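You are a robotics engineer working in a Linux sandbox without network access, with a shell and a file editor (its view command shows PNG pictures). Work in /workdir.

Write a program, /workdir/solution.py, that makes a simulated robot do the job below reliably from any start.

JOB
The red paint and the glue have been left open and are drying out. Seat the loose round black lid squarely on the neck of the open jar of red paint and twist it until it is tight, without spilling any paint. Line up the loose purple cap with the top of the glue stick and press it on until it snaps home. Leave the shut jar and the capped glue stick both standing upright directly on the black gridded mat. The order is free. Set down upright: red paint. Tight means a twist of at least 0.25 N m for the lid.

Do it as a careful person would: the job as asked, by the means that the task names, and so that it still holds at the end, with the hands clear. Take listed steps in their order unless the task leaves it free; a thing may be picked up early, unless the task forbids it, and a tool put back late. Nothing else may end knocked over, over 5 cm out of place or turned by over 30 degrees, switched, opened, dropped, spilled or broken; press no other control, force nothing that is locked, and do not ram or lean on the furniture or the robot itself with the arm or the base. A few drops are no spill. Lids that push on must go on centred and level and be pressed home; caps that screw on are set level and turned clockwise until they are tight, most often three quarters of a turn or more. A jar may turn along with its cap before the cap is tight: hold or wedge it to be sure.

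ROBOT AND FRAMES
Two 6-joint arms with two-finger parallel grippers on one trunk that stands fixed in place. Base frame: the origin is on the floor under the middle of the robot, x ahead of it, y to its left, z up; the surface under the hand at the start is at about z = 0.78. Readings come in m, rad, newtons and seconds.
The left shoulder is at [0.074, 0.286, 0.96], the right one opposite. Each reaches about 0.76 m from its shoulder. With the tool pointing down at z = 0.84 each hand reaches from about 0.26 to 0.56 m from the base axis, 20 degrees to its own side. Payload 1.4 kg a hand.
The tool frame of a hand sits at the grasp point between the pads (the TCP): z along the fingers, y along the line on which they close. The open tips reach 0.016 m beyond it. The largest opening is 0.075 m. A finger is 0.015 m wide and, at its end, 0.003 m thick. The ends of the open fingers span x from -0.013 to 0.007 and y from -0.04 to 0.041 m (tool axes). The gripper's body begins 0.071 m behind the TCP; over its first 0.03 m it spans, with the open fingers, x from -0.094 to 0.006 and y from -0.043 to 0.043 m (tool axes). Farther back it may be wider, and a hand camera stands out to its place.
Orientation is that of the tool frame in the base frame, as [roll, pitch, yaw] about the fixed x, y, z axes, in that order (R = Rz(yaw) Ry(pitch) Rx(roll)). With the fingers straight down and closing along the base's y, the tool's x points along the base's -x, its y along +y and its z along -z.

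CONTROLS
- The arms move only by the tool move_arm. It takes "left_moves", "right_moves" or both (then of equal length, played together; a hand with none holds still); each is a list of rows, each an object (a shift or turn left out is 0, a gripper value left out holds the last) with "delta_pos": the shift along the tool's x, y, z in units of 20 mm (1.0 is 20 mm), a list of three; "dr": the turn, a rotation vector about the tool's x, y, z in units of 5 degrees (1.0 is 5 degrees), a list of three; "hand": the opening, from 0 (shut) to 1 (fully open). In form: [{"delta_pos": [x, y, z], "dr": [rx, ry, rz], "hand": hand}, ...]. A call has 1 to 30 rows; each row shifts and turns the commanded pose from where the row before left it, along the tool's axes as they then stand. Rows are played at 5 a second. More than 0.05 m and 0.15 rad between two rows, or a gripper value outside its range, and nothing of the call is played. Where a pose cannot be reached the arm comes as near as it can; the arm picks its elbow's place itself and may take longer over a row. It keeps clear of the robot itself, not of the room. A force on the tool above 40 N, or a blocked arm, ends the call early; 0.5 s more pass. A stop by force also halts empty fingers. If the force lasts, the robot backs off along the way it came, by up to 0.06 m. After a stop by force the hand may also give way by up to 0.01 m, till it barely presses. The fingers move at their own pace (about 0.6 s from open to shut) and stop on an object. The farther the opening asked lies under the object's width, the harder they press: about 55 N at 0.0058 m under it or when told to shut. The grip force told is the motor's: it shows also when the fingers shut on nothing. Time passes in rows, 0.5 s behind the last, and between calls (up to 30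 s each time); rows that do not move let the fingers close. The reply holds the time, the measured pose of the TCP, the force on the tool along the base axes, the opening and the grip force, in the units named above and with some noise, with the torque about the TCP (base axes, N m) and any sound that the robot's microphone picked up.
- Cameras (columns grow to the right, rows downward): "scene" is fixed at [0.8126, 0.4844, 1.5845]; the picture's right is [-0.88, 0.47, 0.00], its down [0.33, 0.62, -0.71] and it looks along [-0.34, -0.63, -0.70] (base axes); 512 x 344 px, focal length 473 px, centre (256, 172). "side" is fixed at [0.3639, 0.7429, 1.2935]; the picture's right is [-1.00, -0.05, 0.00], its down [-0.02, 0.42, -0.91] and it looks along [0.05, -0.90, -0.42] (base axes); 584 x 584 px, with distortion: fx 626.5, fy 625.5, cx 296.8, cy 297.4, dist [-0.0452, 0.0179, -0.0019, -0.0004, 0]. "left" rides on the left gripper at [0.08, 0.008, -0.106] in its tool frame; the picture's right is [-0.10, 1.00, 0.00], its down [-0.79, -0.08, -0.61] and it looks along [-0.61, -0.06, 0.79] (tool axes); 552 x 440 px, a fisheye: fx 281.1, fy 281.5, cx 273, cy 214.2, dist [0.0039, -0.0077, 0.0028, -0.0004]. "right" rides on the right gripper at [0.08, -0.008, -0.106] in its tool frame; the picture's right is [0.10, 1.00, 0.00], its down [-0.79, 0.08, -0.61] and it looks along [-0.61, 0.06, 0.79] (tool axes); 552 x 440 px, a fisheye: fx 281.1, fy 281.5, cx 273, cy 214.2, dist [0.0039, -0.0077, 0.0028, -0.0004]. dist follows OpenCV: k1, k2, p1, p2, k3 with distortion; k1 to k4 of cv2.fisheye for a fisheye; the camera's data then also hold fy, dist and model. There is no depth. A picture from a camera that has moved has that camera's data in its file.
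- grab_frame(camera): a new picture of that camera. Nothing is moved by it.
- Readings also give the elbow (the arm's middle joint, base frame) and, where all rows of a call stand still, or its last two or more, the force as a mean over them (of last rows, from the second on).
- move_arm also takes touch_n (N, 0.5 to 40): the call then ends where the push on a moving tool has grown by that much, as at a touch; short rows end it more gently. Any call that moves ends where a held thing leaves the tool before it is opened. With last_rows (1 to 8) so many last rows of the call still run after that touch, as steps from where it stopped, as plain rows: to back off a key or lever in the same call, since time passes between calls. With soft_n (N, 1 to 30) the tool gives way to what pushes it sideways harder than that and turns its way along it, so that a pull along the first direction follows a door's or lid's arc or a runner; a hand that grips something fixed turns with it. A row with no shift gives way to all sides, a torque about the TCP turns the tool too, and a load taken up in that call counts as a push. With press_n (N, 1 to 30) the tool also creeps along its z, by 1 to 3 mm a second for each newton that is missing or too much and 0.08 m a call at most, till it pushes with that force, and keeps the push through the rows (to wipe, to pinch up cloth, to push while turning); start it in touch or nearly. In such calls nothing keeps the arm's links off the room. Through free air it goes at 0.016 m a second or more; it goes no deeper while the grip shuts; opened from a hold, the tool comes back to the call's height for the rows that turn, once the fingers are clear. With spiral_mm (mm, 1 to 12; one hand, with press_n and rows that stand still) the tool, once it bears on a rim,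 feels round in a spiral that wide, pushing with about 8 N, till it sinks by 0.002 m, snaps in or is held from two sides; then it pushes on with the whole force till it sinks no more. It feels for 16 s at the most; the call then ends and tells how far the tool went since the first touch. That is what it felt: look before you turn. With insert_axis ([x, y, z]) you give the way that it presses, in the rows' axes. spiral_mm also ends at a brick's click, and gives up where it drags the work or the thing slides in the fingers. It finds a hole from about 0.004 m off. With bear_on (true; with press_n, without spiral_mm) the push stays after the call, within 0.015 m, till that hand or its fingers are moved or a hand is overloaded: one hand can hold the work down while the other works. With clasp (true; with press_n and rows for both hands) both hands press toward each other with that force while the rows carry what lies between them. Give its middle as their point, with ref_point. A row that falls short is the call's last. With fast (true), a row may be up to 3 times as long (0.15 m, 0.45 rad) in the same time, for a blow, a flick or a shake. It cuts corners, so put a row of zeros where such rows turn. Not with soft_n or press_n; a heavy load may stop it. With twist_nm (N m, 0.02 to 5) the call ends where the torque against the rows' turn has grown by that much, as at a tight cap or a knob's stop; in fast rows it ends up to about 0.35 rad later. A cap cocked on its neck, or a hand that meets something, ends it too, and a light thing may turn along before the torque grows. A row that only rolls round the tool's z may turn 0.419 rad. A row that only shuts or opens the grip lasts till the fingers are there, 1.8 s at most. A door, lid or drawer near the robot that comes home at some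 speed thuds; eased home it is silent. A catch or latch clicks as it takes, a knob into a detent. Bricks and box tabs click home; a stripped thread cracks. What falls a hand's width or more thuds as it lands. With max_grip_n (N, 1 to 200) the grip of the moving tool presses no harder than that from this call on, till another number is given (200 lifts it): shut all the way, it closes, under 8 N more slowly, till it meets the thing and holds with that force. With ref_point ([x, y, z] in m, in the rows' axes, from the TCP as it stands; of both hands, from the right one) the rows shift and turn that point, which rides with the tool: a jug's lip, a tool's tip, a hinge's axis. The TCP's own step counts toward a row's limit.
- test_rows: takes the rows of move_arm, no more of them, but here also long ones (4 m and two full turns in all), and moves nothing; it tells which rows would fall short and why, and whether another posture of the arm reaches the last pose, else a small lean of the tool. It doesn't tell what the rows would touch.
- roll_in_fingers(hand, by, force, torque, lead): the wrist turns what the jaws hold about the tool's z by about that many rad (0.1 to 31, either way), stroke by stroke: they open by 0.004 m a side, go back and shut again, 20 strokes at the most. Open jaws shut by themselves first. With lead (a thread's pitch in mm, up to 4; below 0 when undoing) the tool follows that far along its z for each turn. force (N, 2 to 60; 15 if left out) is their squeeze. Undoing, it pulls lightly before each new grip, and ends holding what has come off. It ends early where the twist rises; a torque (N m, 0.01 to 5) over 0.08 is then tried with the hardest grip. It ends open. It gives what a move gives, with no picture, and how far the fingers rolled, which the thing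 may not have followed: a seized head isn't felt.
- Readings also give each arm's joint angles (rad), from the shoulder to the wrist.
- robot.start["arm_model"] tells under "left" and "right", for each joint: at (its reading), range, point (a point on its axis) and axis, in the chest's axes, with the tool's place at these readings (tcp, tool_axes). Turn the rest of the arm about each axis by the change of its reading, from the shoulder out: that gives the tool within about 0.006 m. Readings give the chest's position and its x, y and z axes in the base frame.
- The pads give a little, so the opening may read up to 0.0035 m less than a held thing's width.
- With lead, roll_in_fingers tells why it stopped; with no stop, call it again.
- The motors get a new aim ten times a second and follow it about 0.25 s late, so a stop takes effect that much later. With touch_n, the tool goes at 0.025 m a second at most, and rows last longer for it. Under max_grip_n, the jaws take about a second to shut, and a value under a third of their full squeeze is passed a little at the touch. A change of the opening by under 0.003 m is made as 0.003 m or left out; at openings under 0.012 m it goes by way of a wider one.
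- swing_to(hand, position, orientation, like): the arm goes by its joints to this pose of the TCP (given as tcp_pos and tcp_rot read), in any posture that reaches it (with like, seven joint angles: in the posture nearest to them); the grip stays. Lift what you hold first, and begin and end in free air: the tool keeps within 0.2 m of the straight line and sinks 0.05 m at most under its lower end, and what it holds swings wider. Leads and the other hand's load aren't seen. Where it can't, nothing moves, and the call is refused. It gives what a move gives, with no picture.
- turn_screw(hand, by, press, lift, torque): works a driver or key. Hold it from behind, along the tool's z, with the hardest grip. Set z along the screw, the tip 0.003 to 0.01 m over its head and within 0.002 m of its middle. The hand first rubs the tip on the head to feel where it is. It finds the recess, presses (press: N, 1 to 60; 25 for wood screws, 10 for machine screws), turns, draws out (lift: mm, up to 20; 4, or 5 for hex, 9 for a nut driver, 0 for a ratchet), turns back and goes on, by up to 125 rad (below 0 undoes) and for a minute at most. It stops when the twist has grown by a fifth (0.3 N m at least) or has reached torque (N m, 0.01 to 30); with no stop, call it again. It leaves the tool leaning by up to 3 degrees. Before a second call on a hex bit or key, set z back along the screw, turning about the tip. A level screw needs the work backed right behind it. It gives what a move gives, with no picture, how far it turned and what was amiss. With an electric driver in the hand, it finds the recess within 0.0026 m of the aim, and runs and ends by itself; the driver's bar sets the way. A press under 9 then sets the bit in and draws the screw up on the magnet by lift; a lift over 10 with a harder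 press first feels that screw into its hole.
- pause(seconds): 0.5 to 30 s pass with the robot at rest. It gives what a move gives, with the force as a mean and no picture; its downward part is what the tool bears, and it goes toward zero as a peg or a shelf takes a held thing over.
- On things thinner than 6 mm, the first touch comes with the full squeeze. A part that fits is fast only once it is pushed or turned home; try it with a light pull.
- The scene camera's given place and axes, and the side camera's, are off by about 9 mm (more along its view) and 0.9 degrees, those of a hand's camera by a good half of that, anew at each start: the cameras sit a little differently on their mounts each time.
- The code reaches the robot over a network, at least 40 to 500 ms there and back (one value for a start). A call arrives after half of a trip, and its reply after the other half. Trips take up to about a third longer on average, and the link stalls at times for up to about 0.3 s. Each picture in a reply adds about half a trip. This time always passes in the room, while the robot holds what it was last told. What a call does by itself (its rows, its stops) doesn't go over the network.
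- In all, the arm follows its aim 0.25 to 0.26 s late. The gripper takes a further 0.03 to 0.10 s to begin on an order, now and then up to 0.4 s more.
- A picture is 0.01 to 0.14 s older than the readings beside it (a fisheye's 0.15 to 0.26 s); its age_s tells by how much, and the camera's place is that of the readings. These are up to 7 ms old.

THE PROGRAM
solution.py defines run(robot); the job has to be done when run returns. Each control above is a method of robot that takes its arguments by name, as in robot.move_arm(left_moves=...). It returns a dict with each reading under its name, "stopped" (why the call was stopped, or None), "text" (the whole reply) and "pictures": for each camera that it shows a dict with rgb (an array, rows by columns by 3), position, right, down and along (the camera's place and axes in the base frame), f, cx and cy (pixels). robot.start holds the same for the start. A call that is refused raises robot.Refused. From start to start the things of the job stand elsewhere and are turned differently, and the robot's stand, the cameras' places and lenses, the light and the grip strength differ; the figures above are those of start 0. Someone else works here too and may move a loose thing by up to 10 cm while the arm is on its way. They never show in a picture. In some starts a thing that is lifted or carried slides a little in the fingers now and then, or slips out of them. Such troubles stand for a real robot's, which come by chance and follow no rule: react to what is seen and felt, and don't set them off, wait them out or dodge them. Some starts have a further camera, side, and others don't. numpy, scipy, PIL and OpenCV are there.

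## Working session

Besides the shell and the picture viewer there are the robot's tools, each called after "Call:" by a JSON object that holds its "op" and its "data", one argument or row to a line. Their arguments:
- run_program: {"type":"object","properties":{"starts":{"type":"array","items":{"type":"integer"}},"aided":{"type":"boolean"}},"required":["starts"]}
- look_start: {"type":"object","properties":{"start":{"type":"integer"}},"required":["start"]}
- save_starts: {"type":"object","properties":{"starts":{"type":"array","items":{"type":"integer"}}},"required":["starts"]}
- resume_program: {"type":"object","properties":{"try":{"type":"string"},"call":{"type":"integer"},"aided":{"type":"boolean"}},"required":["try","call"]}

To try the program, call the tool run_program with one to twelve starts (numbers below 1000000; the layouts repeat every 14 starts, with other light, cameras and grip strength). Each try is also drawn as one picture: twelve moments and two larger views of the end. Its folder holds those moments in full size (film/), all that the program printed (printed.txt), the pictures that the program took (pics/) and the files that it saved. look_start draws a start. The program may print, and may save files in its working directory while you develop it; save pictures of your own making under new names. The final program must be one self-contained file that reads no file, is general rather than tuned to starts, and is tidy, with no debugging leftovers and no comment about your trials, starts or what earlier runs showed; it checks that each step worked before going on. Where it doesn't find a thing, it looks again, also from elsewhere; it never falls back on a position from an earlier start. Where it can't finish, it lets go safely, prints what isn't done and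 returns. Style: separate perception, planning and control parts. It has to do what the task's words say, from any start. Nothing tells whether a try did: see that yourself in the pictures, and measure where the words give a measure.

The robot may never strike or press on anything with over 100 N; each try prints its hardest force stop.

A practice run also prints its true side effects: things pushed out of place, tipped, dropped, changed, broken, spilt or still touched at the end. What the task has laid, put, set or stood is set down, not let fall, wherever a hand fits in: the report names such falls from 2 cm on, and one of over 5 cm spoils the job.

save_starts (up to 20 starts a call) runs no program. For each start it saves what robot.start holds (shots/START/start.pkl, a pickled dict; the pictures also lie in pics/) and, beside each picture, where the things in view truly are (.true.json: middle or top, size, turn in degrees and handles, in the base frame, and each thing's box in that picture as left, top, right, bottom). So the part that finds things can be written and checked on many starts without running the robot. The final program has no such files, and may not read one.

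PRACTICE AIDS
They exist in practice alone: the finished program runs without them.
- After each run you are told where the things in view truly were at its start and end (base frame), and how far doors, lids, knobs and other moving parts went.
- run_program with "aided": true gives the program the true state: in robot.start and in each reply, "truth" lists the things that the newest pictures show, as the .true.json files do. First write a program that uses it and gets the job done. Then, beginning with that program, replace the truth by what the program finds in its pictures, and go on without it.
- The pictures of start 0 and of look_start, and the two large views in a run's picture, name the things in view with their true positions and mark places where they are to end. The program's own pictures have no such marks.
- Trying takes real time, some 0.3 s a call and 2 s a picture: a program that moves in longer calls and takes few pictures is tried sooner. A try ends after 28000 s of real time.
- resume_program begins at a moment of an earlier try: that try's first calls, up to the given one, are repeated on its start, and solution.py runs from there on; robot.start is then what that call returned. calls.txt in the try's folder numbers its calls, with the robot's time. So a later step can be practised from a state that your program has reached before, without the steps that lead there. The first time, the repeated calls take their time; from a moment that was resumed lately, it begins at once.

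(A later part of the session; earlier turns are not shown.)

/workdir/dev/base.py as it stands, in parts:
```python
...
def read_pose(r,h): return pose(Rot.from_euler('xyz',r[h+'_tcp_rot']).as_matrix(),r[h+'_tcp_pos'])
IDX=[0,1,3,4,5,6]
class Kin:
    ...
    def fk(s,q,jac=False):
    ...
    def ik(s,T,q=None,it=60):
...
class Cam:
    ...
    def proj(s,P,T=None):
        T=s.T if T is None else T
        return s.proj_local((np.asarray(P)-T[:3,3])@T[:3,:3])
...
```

Call:
{"op": "run_program", "data": {
  "starts": [0,3],
  "aided": true
}}

```text
start 0: the program ran to its end; ended at 180 s after 165 calls; force stops 0; side effects: none; picture: runs/003_start0/film.png
truly, at the start (base frame, m): brick red paint jar middle [0.373, -0.089, 0.809], turned 8.0 degrees; glass craft mat top [0.695, -0.1, 0.786], turned -90.0 degrees; glue stick middle [0.354, -0.172, 0.82], turned 173.0 degrees; glue stick cap middle [0.43, -0.25, 0.793], turned -90.0 degrees; lid middle [0.43, 0.1, 0.786], turned -90.0 degrees; brown crayon twist knob middle [0.547, -0.244, 0.794], turned to 1260.0 degrees (shut 0.0, open 1260.0); brown crayon middle [0.579, -0.204, 0.794], turned -129.0 degrees; brown crayon stick middle [0.613, -0.162, 0.794], slid to 0.028 (shut 0.0, open 0.028); wet paste panel middle [0.57, -0.425, 0.782], turned -96.0 degrees; brown crayon cap middle [0.68, -0.29, 0.806], turned -90.0 degrees; glazed brick panel middle [0.575, 0.23, 0.782], turned -85.0 degrees
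truly, at the end (base frame, m): brick red paint jar middle [0.373, -0.089, 0.809], turned 8.0 degrees; glass craft mat top [0.695, -0.1, 0.786], turned -90.0 degrees; glue stick middle [0.354, -0.172, 0.82], turned 173.0 degrees; glue stick cap middle [0.43, -0.25, 0.793], turned -90.0 degrees; lid middle [0.43, 0.1, 0.786], turned -90.0 degrees
truly, parts that move: brown crayon twist knob turns from 0 (shut) to 1260 (open) degrees: 1260 at the start, 1260 to 1260 on the way, 1260 at the end; brown crayon stick slides from 0 (shut) to 28 (open) mm: 28 at the start, 28 to 28 on the way, 28 at the end; white crayon twist knob turns from 0 (shut) to 1260 (open) degrees: 630 at the start, 630 to 630 on the way, 630 at the end; black crayon twist knob turns from 0 (shut) to 1260 (open) degrees: 630 at the start, 630 to 630 on the way, 630 at the end; green crayon twist knob turns from 0 (shut) to 1260 (open) degrees: 630 at the start, 630 to 630 on the way, 630 at the end; yellow crayon twist knob turns from 0 (shut) to 1260 (open) degrees: 630 at the start, 630 to 630 on the way, 630 at the end; red crayon twist knob turns from 0 (shut) to 1260 (open) degrees: 630 at the start, 630 to 630 on the way, 630 at the end
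skip 0.38 0.0 0.93 -40 0
skip 0.4 0.1 1.0 -30 -20
skip 0.38 0.0 0.93 -40 0
skip 0.4 0.1 1.0 -30 -20

start 3: the program ran to its end; ended at 178 s after 165 calls; force stops 0; side effects: none; picture: runs/003_start3/film.png
truly, at the start (base frame, m): brick red paint jar middle [0.337, -0.041, 0.809], turned -170.0 degrees; glass craft mat top [0.645, -0.05, 0.786], turned -90.0 degrees; glue stick middle [0.375, -0.126, 0.82], turned 72.0 degrees; glue stick cap middle [0.38, -0.2, 0.793], turned -90.0 degrees; lid middle [0.38, 0.15, 0.786], turned -90.0 degrees; brown crayon twist knob middle [0.497, -0.194, 0.794], turned to 1260.0 degrees (shut 0.0, open 1260.0); brown crayon middle [0.529, -0.154, 0.794], turned -129.0 degrees; brown crayon stick middle [0.563, -0.112, 0.794], slid to 0.028 (shut 0.0, open 0.028); wet paste panel middle [0.52, -0.375, 0.782], turned -96.0 degrees; glazed brick panel middle [0.525, 0.28, 0.782], turned -85.0 degrees; brown crayon cap middle [0.63, -0.24, 0.806], turned -90.0 degrees
truly, at the end (base frame, m): brick red paint jar middle [0.337, -0.041, 0.809], turned -170.0 degrees; glass craft mat top [0.645, -0.05, 0.786], turned -90.0 degrees; glue stick middle [0.375, -0.126, 0.82], turned 72.0 degrees; glue stick cap middle [0.38, -0.2, 0.793], turned -90.0 degrees; lid middle [0.38, 0.15, 0.786], turned -90.0 degrees
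truly, parts that move: brown crayon twist knob turns from 0 (shut) to 1260 (open) degrees: 1260 at the start, 1260 to 1260 on the way, 1260 at the end; brown crayon stick slides from 0 (shut) to 28 (open) mm: 28 at the start, 28 to 28 on the way, 28 at the end; heat tool switch slides from 0 (shut) to 14 (open) mm: -0 at the start, -0 to -0 on the way, -0 at the end; white crayon twist knob turns from 0 (shut) to 1260 (open) degrees: 630 at the start, 630 to 630 on the way, 630 at the end; black crayon twist knob turns from 0 (shut) to 1260 (open) degrees: 630 at the start, 630 to 630 on the way, 630 at the end; green crayon twist knob turns from 0 (shut) to 1260 (open) degrees: 630 at the start, 630 to 630 on the way, 630 at the end; yellow crayon twist knob turns from 0 (shut) to 1260 (open) degrees: 630 at the start, 630 to 630 on the way, 630 at the end
skip 0.38 0.0 0.93 -40 0
skip 0.4 0.1 1.0 -30 -20
skip 0.38 0.0 0.93 -40 0
skip 0.4 0.1 1.0 -30 -20
```

```bash
cd /workdir/dev; cat > a1.py <<'E'
from base import *
import sys
np.set_printoptions(precision=1,suppress=True,linewidth=200)
st,log=pickle.load(open(sys.argv[1]+'/log.pkl','rb'))
K={h:Kin(st,h) for h in('left','right')}
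for e in log:
    if 'pic' in e or e['h']!='right': continue
    h=e['h'];r=e['r'];q=np.array(r[h+'_joint angles'])[IDX]
    T=read_pose(r,h);qc,_=K[h].ik(e['cmd'],q);qm,_=K[h].ik(T,q)
    if e['tag']=='pose': print(e['tag'],'fk err',(K[h].fk(q)[:3,3]-T[:3,3])*1e3,'pos err',(T[:3,3]-e['cmd'][:3,3])*1e3,'q-qc',(qm-qc)*1e3, r[h+'_ft_force'],r[h+'_moment'][2])
for j in range(6):
    o=[];c=[]
    for e in log:
        if e['h']=='right' and e['tag']==f'j{j}':
            r=e['r'];q=np.array(r['right_joint angles'])[IDX];qc,_=K['right'].ik(e['cmd'],q);qm,_=K['right'].ik(read_pose(r,'right'),q);o.append(qm*1e3);c.append(qc*1e3)
    o=np.array(o);c=np.array(c)
    print(j,'cmd',c[:,j]-c[-1,j]);print('  meas',o[:,j]-c[-1,j]); print('   others end',o[-1]-c[-1])
ims=[e['pic']['rgb'] for e in log if 'pic' in e and e['cam']=='right']
W=np.vstack([np.hstack(ims[i:i+4]) for i in(0,4,8)]);cv2.imwrite('../pics/z.png',cv2.resize(W,None,fx=.8,fy=.8,interpolation=cv2.INTER_AREA)[...,::-1])
E
python3 a1.py ../runs/003_start0
```

```text
pose fk err [-0.2  0.1 -0. ] pos err [-4.2 -0.1  1.5] q-qc [ -0.4 -20.   18.1  -2.1  -1.6  -6. ] [-0.6, -1.0, 0.2] 0.07
pose fk err [-0.1  0.4 -0.3] pos err [-4.3 -0.3  1.2] q-qc [ -0.3 -18.6  23.8  -5.6  -3.6  -5.9] [-4.9, -1.3, -0.9] 0.05
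pose fk err [-0.4  0.1 -0.4] pos err [ 2.4 -2.   1.4] q-qc [-7.2  0.6 -7.2  2.4 -0.9 -8.7] [-3.6, -2.2, -0.6] 0.06
pose fk err [-0.1  0.1 -0.3] pos err [-0.1 -1.2  3. ] q-qc [ -2.5 -12.    8.5  -3.   -1.6  -2.5] [-3.9, -3.6, -0.9] 0.04
pose fk err [-0.6  0.2 -0.1] pos err [ 0.  -2.6  0.5] q-qc [ -91.8  104.9 -194.4   78.6    0.5  993.9] [0.5, -0.3, 0.4] -0.07
pose fk err [ 0.5 -0.1  0.1] pos err [-128.7   -8.4   -5.6] q-qc [ 203.3 -344.7  465.2  104.9  339.6 1244.4] [1.2, 2.4, 1.2] 0.05
pose fk err [0.2 0.5 0.2] pos err [-152.   -53.7   -4.5] q-qc [ 273.5 -348.4  384.3  387.9  720.3 1236.7] [0.9, 1.0, 1.7] 0.03
pose fk err [ 0.7 -0.4  0.7] pos err [-155.8 -150.1   -4. ] q-qc [  20.6 -517.3  717.9  163.9  668.   954.7] [-5.2, -2.3, -0.5] -0.03
pose fk err [-0.2  0.  -0.1] pos err [-210.6   43.4   -1.8] q-qc [ 660.5 -690.5  677.4   -5.8  787.5 1601.5] [3.0, 1.1, 0.6] -0.01
pose fk err [ 0.2  0.  -0.1] pos err [-214.7   40.9   -4.6] q-qc [ 544.  -300.7  340.   610.3  163.  1444.9] [-2.8, -3.2, -1.3] 0.04
pose fk err [ 0.   0.  -0.2] pos err [-144.3  110.3   -3.3] q-qc [ 422.7 -493.4  650.2 -417.4 -158.6 1230.9] [-0.9, 0.9, 0.1] -0.02
pose fk err [0.1 0.3 0.2] pos err [-241.2   77.    -7. ] q-qc [ 441.4 -891.1 1008.  -124.6   -4.8 1232.1] [0.3, 2.4, 1.1] -0.04
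0 cmd [  5.  10.  15.  20.  15.  10.   5.  -0.  -5. -10. -15. -20. -15. -10.  -5.   0.]
  meas [439.8 444.4 455.  456.7 452.7 452.3 448.7 448.6 442.1 445.  443.9 442.5 443.  443.6 442.  448.2]
   others end [ 448.2 -896.2 1006.3 -110.    -3.1 1242.8]
1 cmd [  5.  10.  15.  20.  15.  10.   5.   0.  -5. -10. -15. -20. -15. -10.  -5.   0.]
  meas [-894.1 -880.7 -880.4 -878.  -878.4 -878.6 -879.3 -883.3 -884.1 -886.2 -892.4 -901.6 -901.4 -895.9 -893.4 -895.1]
   others end [ 447.5 -895.1  989.7 -107.9    2.3 1240. ]
2 cmd [  5.  10.  15.  20.  15.  10.   5.   0.  -5. -10. -15. -20. -15. -10.  -5.   0.]
  meas [ 995.9 1002.8 1003.6 1006.6 1007.2 1005.7 1004.8 1003.6 1000.3  994.   988.6  984.9  985.   984.9  986.1  986.1]
   others end [ 446.1 -890.2  986.1 -104.9    1.1 1234.7]
3 cmd [ 10.  20.  30.  40.  30.  20.  10.   0. -10. -20. -30. -40. -30. -20. -10.   0.]
  meas [-107.6 -107.9 -107.  -104.  -103.4 -103.5 -105.5 -110.5 -111.1 -113.7 -120.8 -124.5 -123.2 -122.6 -122.  -122.3]
   others end [ 441.8 -885.8  992.2 -122.3   -0.4 1229.3]
4 cmd [ 10.  20.  30.  40.  30.  20.  10.   0. -10. -20. -30. -40. -30. -20. -10.   0.]
  meas [  2.1   2.1   3.3   1.9   3.4   4.    1.   -0.1  -6.2  -7.8  -7.9 -11.8 -10.7  -7.5  -8.   -3.8]
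   others end [ 447.7 -892.3  996.3 -117.    -3.8 1238.3]
5 cmd [ 10.  20.  30.  40.  30.  20.  10.   0. -10. -20. -30. -40. -30. -20. -10.   0.]
  meas [1241.6 1244.5 1255.6 1269.7 1267.9 1263.1 1248.6 1238.6 1234.3 1223.9 1210.9 1197.2 1206.5 1206.8 1221.4 1227.2]
   others end [ 445.6 -890.1  995.9 -111.1   -6.3 1227.2]
```

View /workdir/pics/z.png

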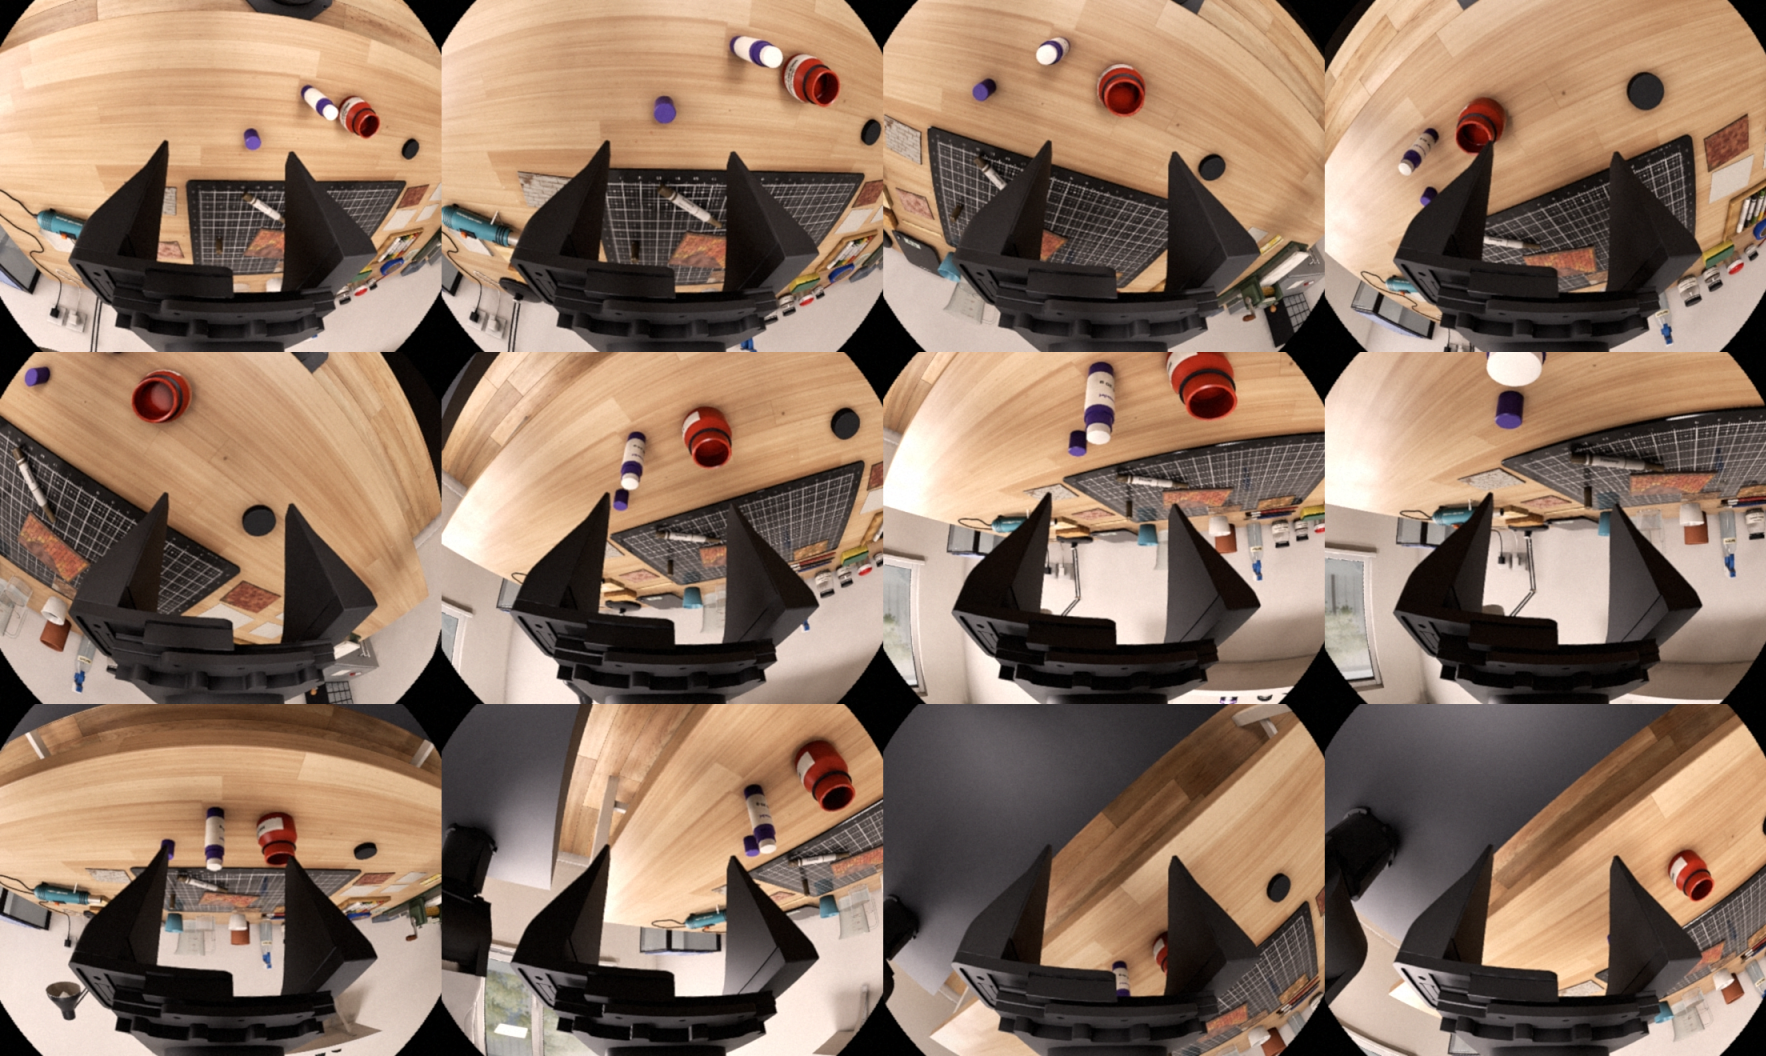

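```bash
cd /workdir/dev; cat > a2.py <<'E'
from base import *
import sys
np.set_printoptions(precision=2,suppress=True,linewidth=200)
st,log=pickle.load(open(sys.argv[1]+'/log.pkl','rb'))
K={h:Kin(st,h) for h in('left','right')}
known=('t:','left_','right_','chest')
for e in log:
    if 'pic' in e or e['tag']!='pose': continue
    h=e['h'];r=e['r'];T=read_pose(r,h)
    print(h,r['t'],np.array(r[h+'_joint angles'])[IDX],K[h].ik(e['cmd'])[0],(T[:3,3]-e['cmd'][:3,3])*1e3,[l for l in r['text'].split('\n') if not l.startswith(known)])
E
python3 a2.py ../runs/003_start0 | cut -c1-420 | head -18
```

```text
right 4.7 [ 0.    0.21  1.58  1.34  1.57 -0.01] [0.   0.24 1.56 1.35 1.57 0.  ] [-4.2 -0.1  1.5] ["right joints allow a turn about the tool's z of: [2.094, -2.094]"]
right 7.0 [0.12 0.52 1.4  1.22 1.57 0.12] [0.12 0.54 1.37 1.23 1.57 0.12] [-4.3 -0.3  1.2] ["right joints allow a turn about the tool's z of: [1.92, -2.269]"]
right 9.8 [0.53 0.6  1.16 1.38 1.57 0.18] [0.54 0.6  1.17 1.38 1.57 0.19] [ 2.4 -2.   1.4] ["right joints allow a turn about the tool's z of: [1.92, -2.269]"]
right 12.9 [0.66 0.75 0.98 1.4  1.57 1.18] [0.66 0.76 0.98 1.41 1.57 1.18] [-0.1 -1.2  3. ] ["right joints allow a turn about the tool's z of: [0.873, -0.873]"]
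right 16.2 [0.74 0.93 0.67 1.53 1.57 0.08] [ 0.83  0.83  0.86  1.45  1.57 -0.91] [ 0.  -2.6  0.5] ['right hand out of reach, approached as far as the arm can: row 11 (row 11: joint 4 at its end (1 is at the shoulder); short by 0.003 m and 0.122 rad)', "right joints allow a turn about the tool's z of: [1.92, -2.094]"]
right 20.0 [0.68 0.15 1.79 1.08 1.89 1.2 ] [ 0.47  0.49  1.32  0.98  1.55 -0.05] [-128.7   -8.4   -5.6] ["right joints allow a turn about the tool's z of: [0.698, -3.491]"]
right 22.1 [0.68 0.04 2.06 0.77 2.22 1.15] [ 0.41  0.38  1.68  0.39  1.5  -0.09] [-152.   -53.7   -4.5] ["right joints allow a turn about the tool's z of: [0.873, -3.491]"]
right 24.5 [0.47 0.2  2.05 0.47 2.25 0.96] [0.45 0.71 1.33 0.31 1.58 0.01] [-155.8 -150.1   -4. ] ["right joints allow a turn about the tool's z of: [1.047, -3.142]"]
right 27.4 [ 0.83 -0.38  2.4   0.75  1.96  0.79] [ 0.16  0.31  1.72  0.76  1.17 -0.81] [-210.6   43.4   -1.8] ["right joints allow a turn about the tool's z of: [1.222, -3.142]"]
right 30.5 [ 0.86 -0.03  2.12  1.27  2.05  2.05] [0.32 0.27 1.78 0.66 1.89 0.6 ] [-214.7   40.9   -4.6] ['right hand out of reach, approached as far as the arm can: row 10 (row 10: joint 6 at its end (1 is at the shoulder); short by 0.001 m and 0.052 rad)', "right joints allow a turn about the tool's z of: [0.0, -4.363]"]
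right 33.6 [0.82 0.05 2.1  0.97 1.31 1.62] [0.4  0.54 1.45 1.39 1.47 0.39] [-144.3  110.3   -3.3] ["right joints allow a turn about the tool's z of: [0.349, -3.84]"]
right 36.1 [ 0.56 -0.35  2.38  1.1   1.56  1.35] [0.12 0.54 1.37 1.23 1.57 0.12] [-241.2   77.    -7. ] ["right joints allow a turn about the tool's z of: [0.524, -3.84]"]
left 131.6 [-0.    0.22  1.58  1.34  1.57 -0.  ] [-0.    0.24  1.56  1.35  1.57 -0.  ] [-3.9  1.  -0.2] ["left joints allow a turn about the tool's z of: [2.094, -2.094]"]
left 133.9 [0.12 0.53 1.38 1.23 1.57 0.12] [0.12 0.54 1.37 1.23 1.57 0.12] [-1.4  0.5  1.8] ["left joints allow a turn about the tool's z of: [2.269, -1.92]"]
left 136.6 [0.54 0.59 1.16 1.38 1.57 0.19] [0.54 0.6  1.17 1.38 1.57 0.19] [-0.6 -0.9  3.4] ["left joints allow a turn about the tool's z of: [2.269, -1.92]"]
left 139.7 [0.66 0.75 0.98 1.41 1.57 1.18] [0.66 0.76 0.98 1.41 1.57 1.18] [0.1 1.3 3.3] ["left joints allow a turn about the tool's z of: [0.873, -0.873]"]
left 142.8 [0.73 0.93 0.67 1.54 1.57 0.19] [ 0.83  0.82  0.86  1.45  1.57 -0.91] [-0.7  1.5  2.1] ['left hand out of reach, approached as far as the arm can: row 10 (row 10: joint 4 at its end (1 is at the shoulder); short by 0.003 m and 0.122 rad)', "left joints allow a turn about the tool's z of: [2.269, -1.92]"]
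left 146.6 [0.72 0.15 1.77 1.14 1.91 1.37] [ 0.47  0.49  1.32  0.98  1.55 -0.05] [-139.2    0.9   -4.6] ["left joints allow a turn about the tool's z of: [3.665, -0.524]"]
```

```bash
cd /workdir/dev; cat > a3.py <<'E'
from base import *
import sys
st,log=pickle.load(open(sys.argv[1]+'/log.pkl','rb'))
def ortho(c,T=None,z=.78,res=.001):
    ys=np.arange(.45,-.45,-res);xs=np.arange(.7,.15,-res)
    X,Y=np.meshgrid(xs,ys,indexing='ij')
    uv=c.proj(np.stack([X,Y,np.full_like(X,z)],-1),T).astype(np.float32)
    return cv2.remap(c.rgb,uv[...,0],uv[...,1],cv2.INTER_LINEAR)
pics=[e for e in log if 'pic' in e]
th=st['truth']
out=[]
for i in [0,1,3,4,13,16]:
    o=ortho(Cam(pics[i]['pic']))
    for t in th:
        if t['name'] in('lid','glue stick cap','glue stick','brick red paint jar'):
            cv2.circle(o,(int((.45-t['centre'][1])*1e3),int((.7-t['centre'][0])*1e3)),int(t['size'][0]*500),(0,255,0),1)
        if t['name']=='glass craft mat':
            x,y=t.get('top',t.get('centre'))[:2]
            cv2.rectangle(o,(int((.45-y-.254)*1e3),int((.7-x-.178)*1e3)),(int((.45-y+.254)*1e3),int((.7-x+.178)*1e3)),(0,255,0),1)
    out.append(o)
cv2.imwrite('../pics/z.png',np.vstack([np.hstack(out[i:i+2]) for i in(0,2,4)])[...,::-1])
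E
python3 a3.py ../runs/003_start0
```

```text
(no output)
```

View /workdir/pics/z.png

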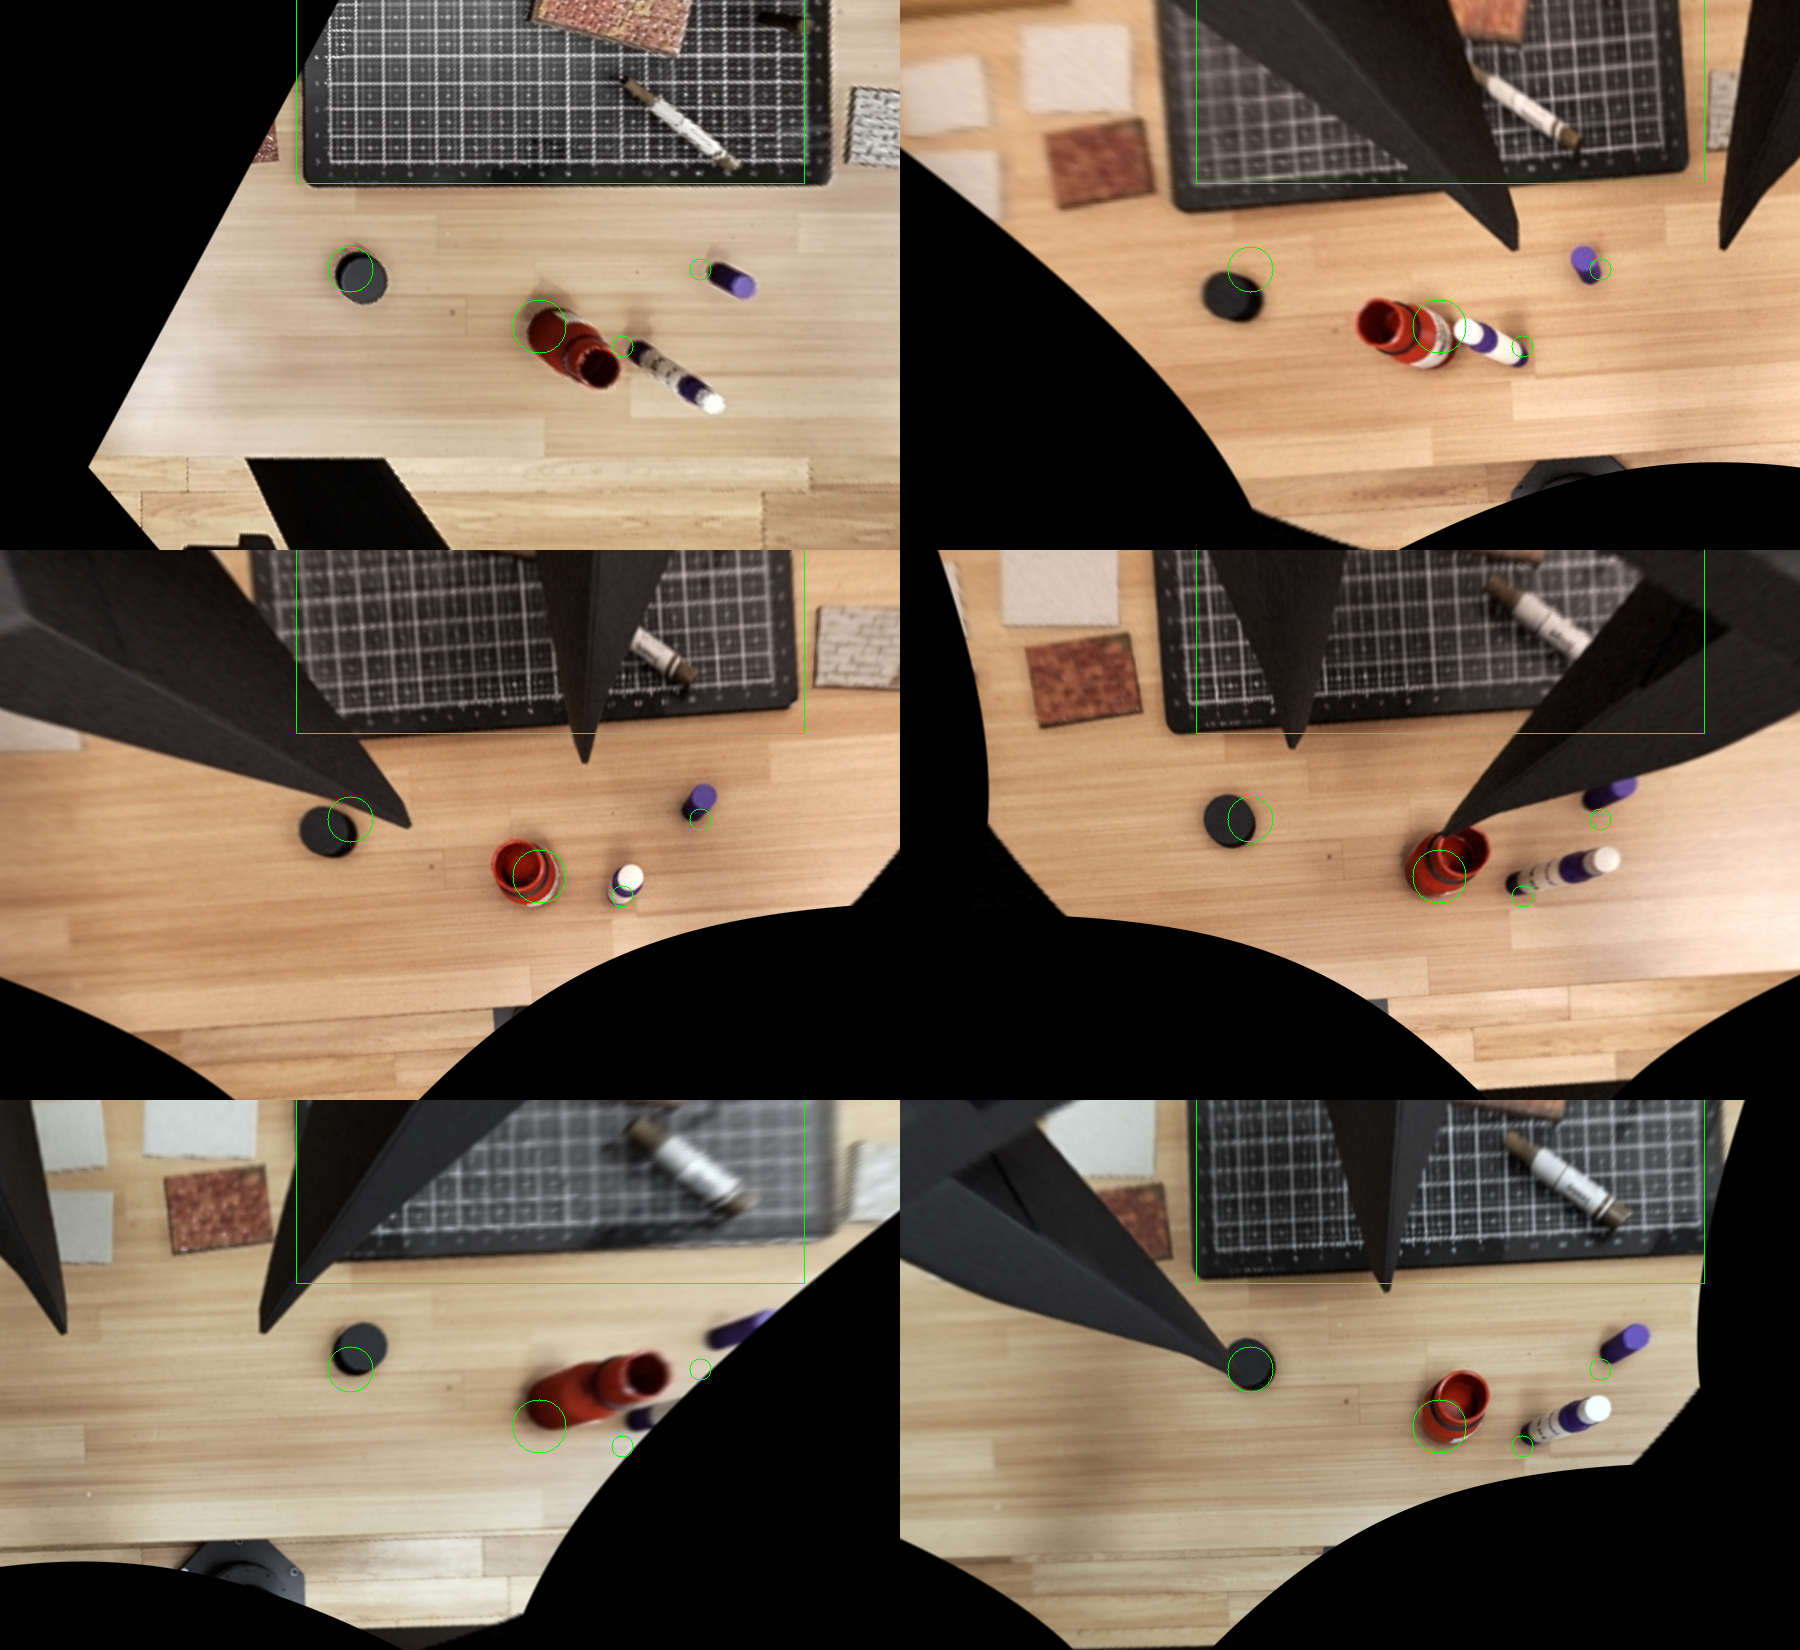

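```bash
cd /workdir/dev; cat > a4.py <<'E'
from base import *
import sys
st,log=pickle.load(open(sys.argv[1]+'/log.pkl','rb'))
pics=[e for e in log if 'pic' in e]
def crop(i,x0,y0,w,h,k): return cv2.resize(pics[i]['pic']['rgb'][y0:y0+h,x0:x0+w],None,fx=k,fy=k,interpolation=cv2.INTER_CUBIC)
a=crop(7,210,0,260,150,5)
c=Cam(pics[4]['pic'])
ys=np.arange(.22,-.04,-.0002);xs=np.arange(.61,.49,-.0002)
X,Y=np.meshgrid(xs,ys,indexing='ij')
uv=c.proj(np.stack([X,Y,np.full_like(X,.786)],-1)).astype(np.float32)
b=cv2.remap(c.rgb,uv[...,0],uv[...,1],cv2.INTER_CUBIC)
cv2.imwrite('../pics/z.png',np.vstack([a,b[:,:1300]])[...,::-1])
E
python3 a4.py ../runs/003_start0
```

```text
(no output)
```

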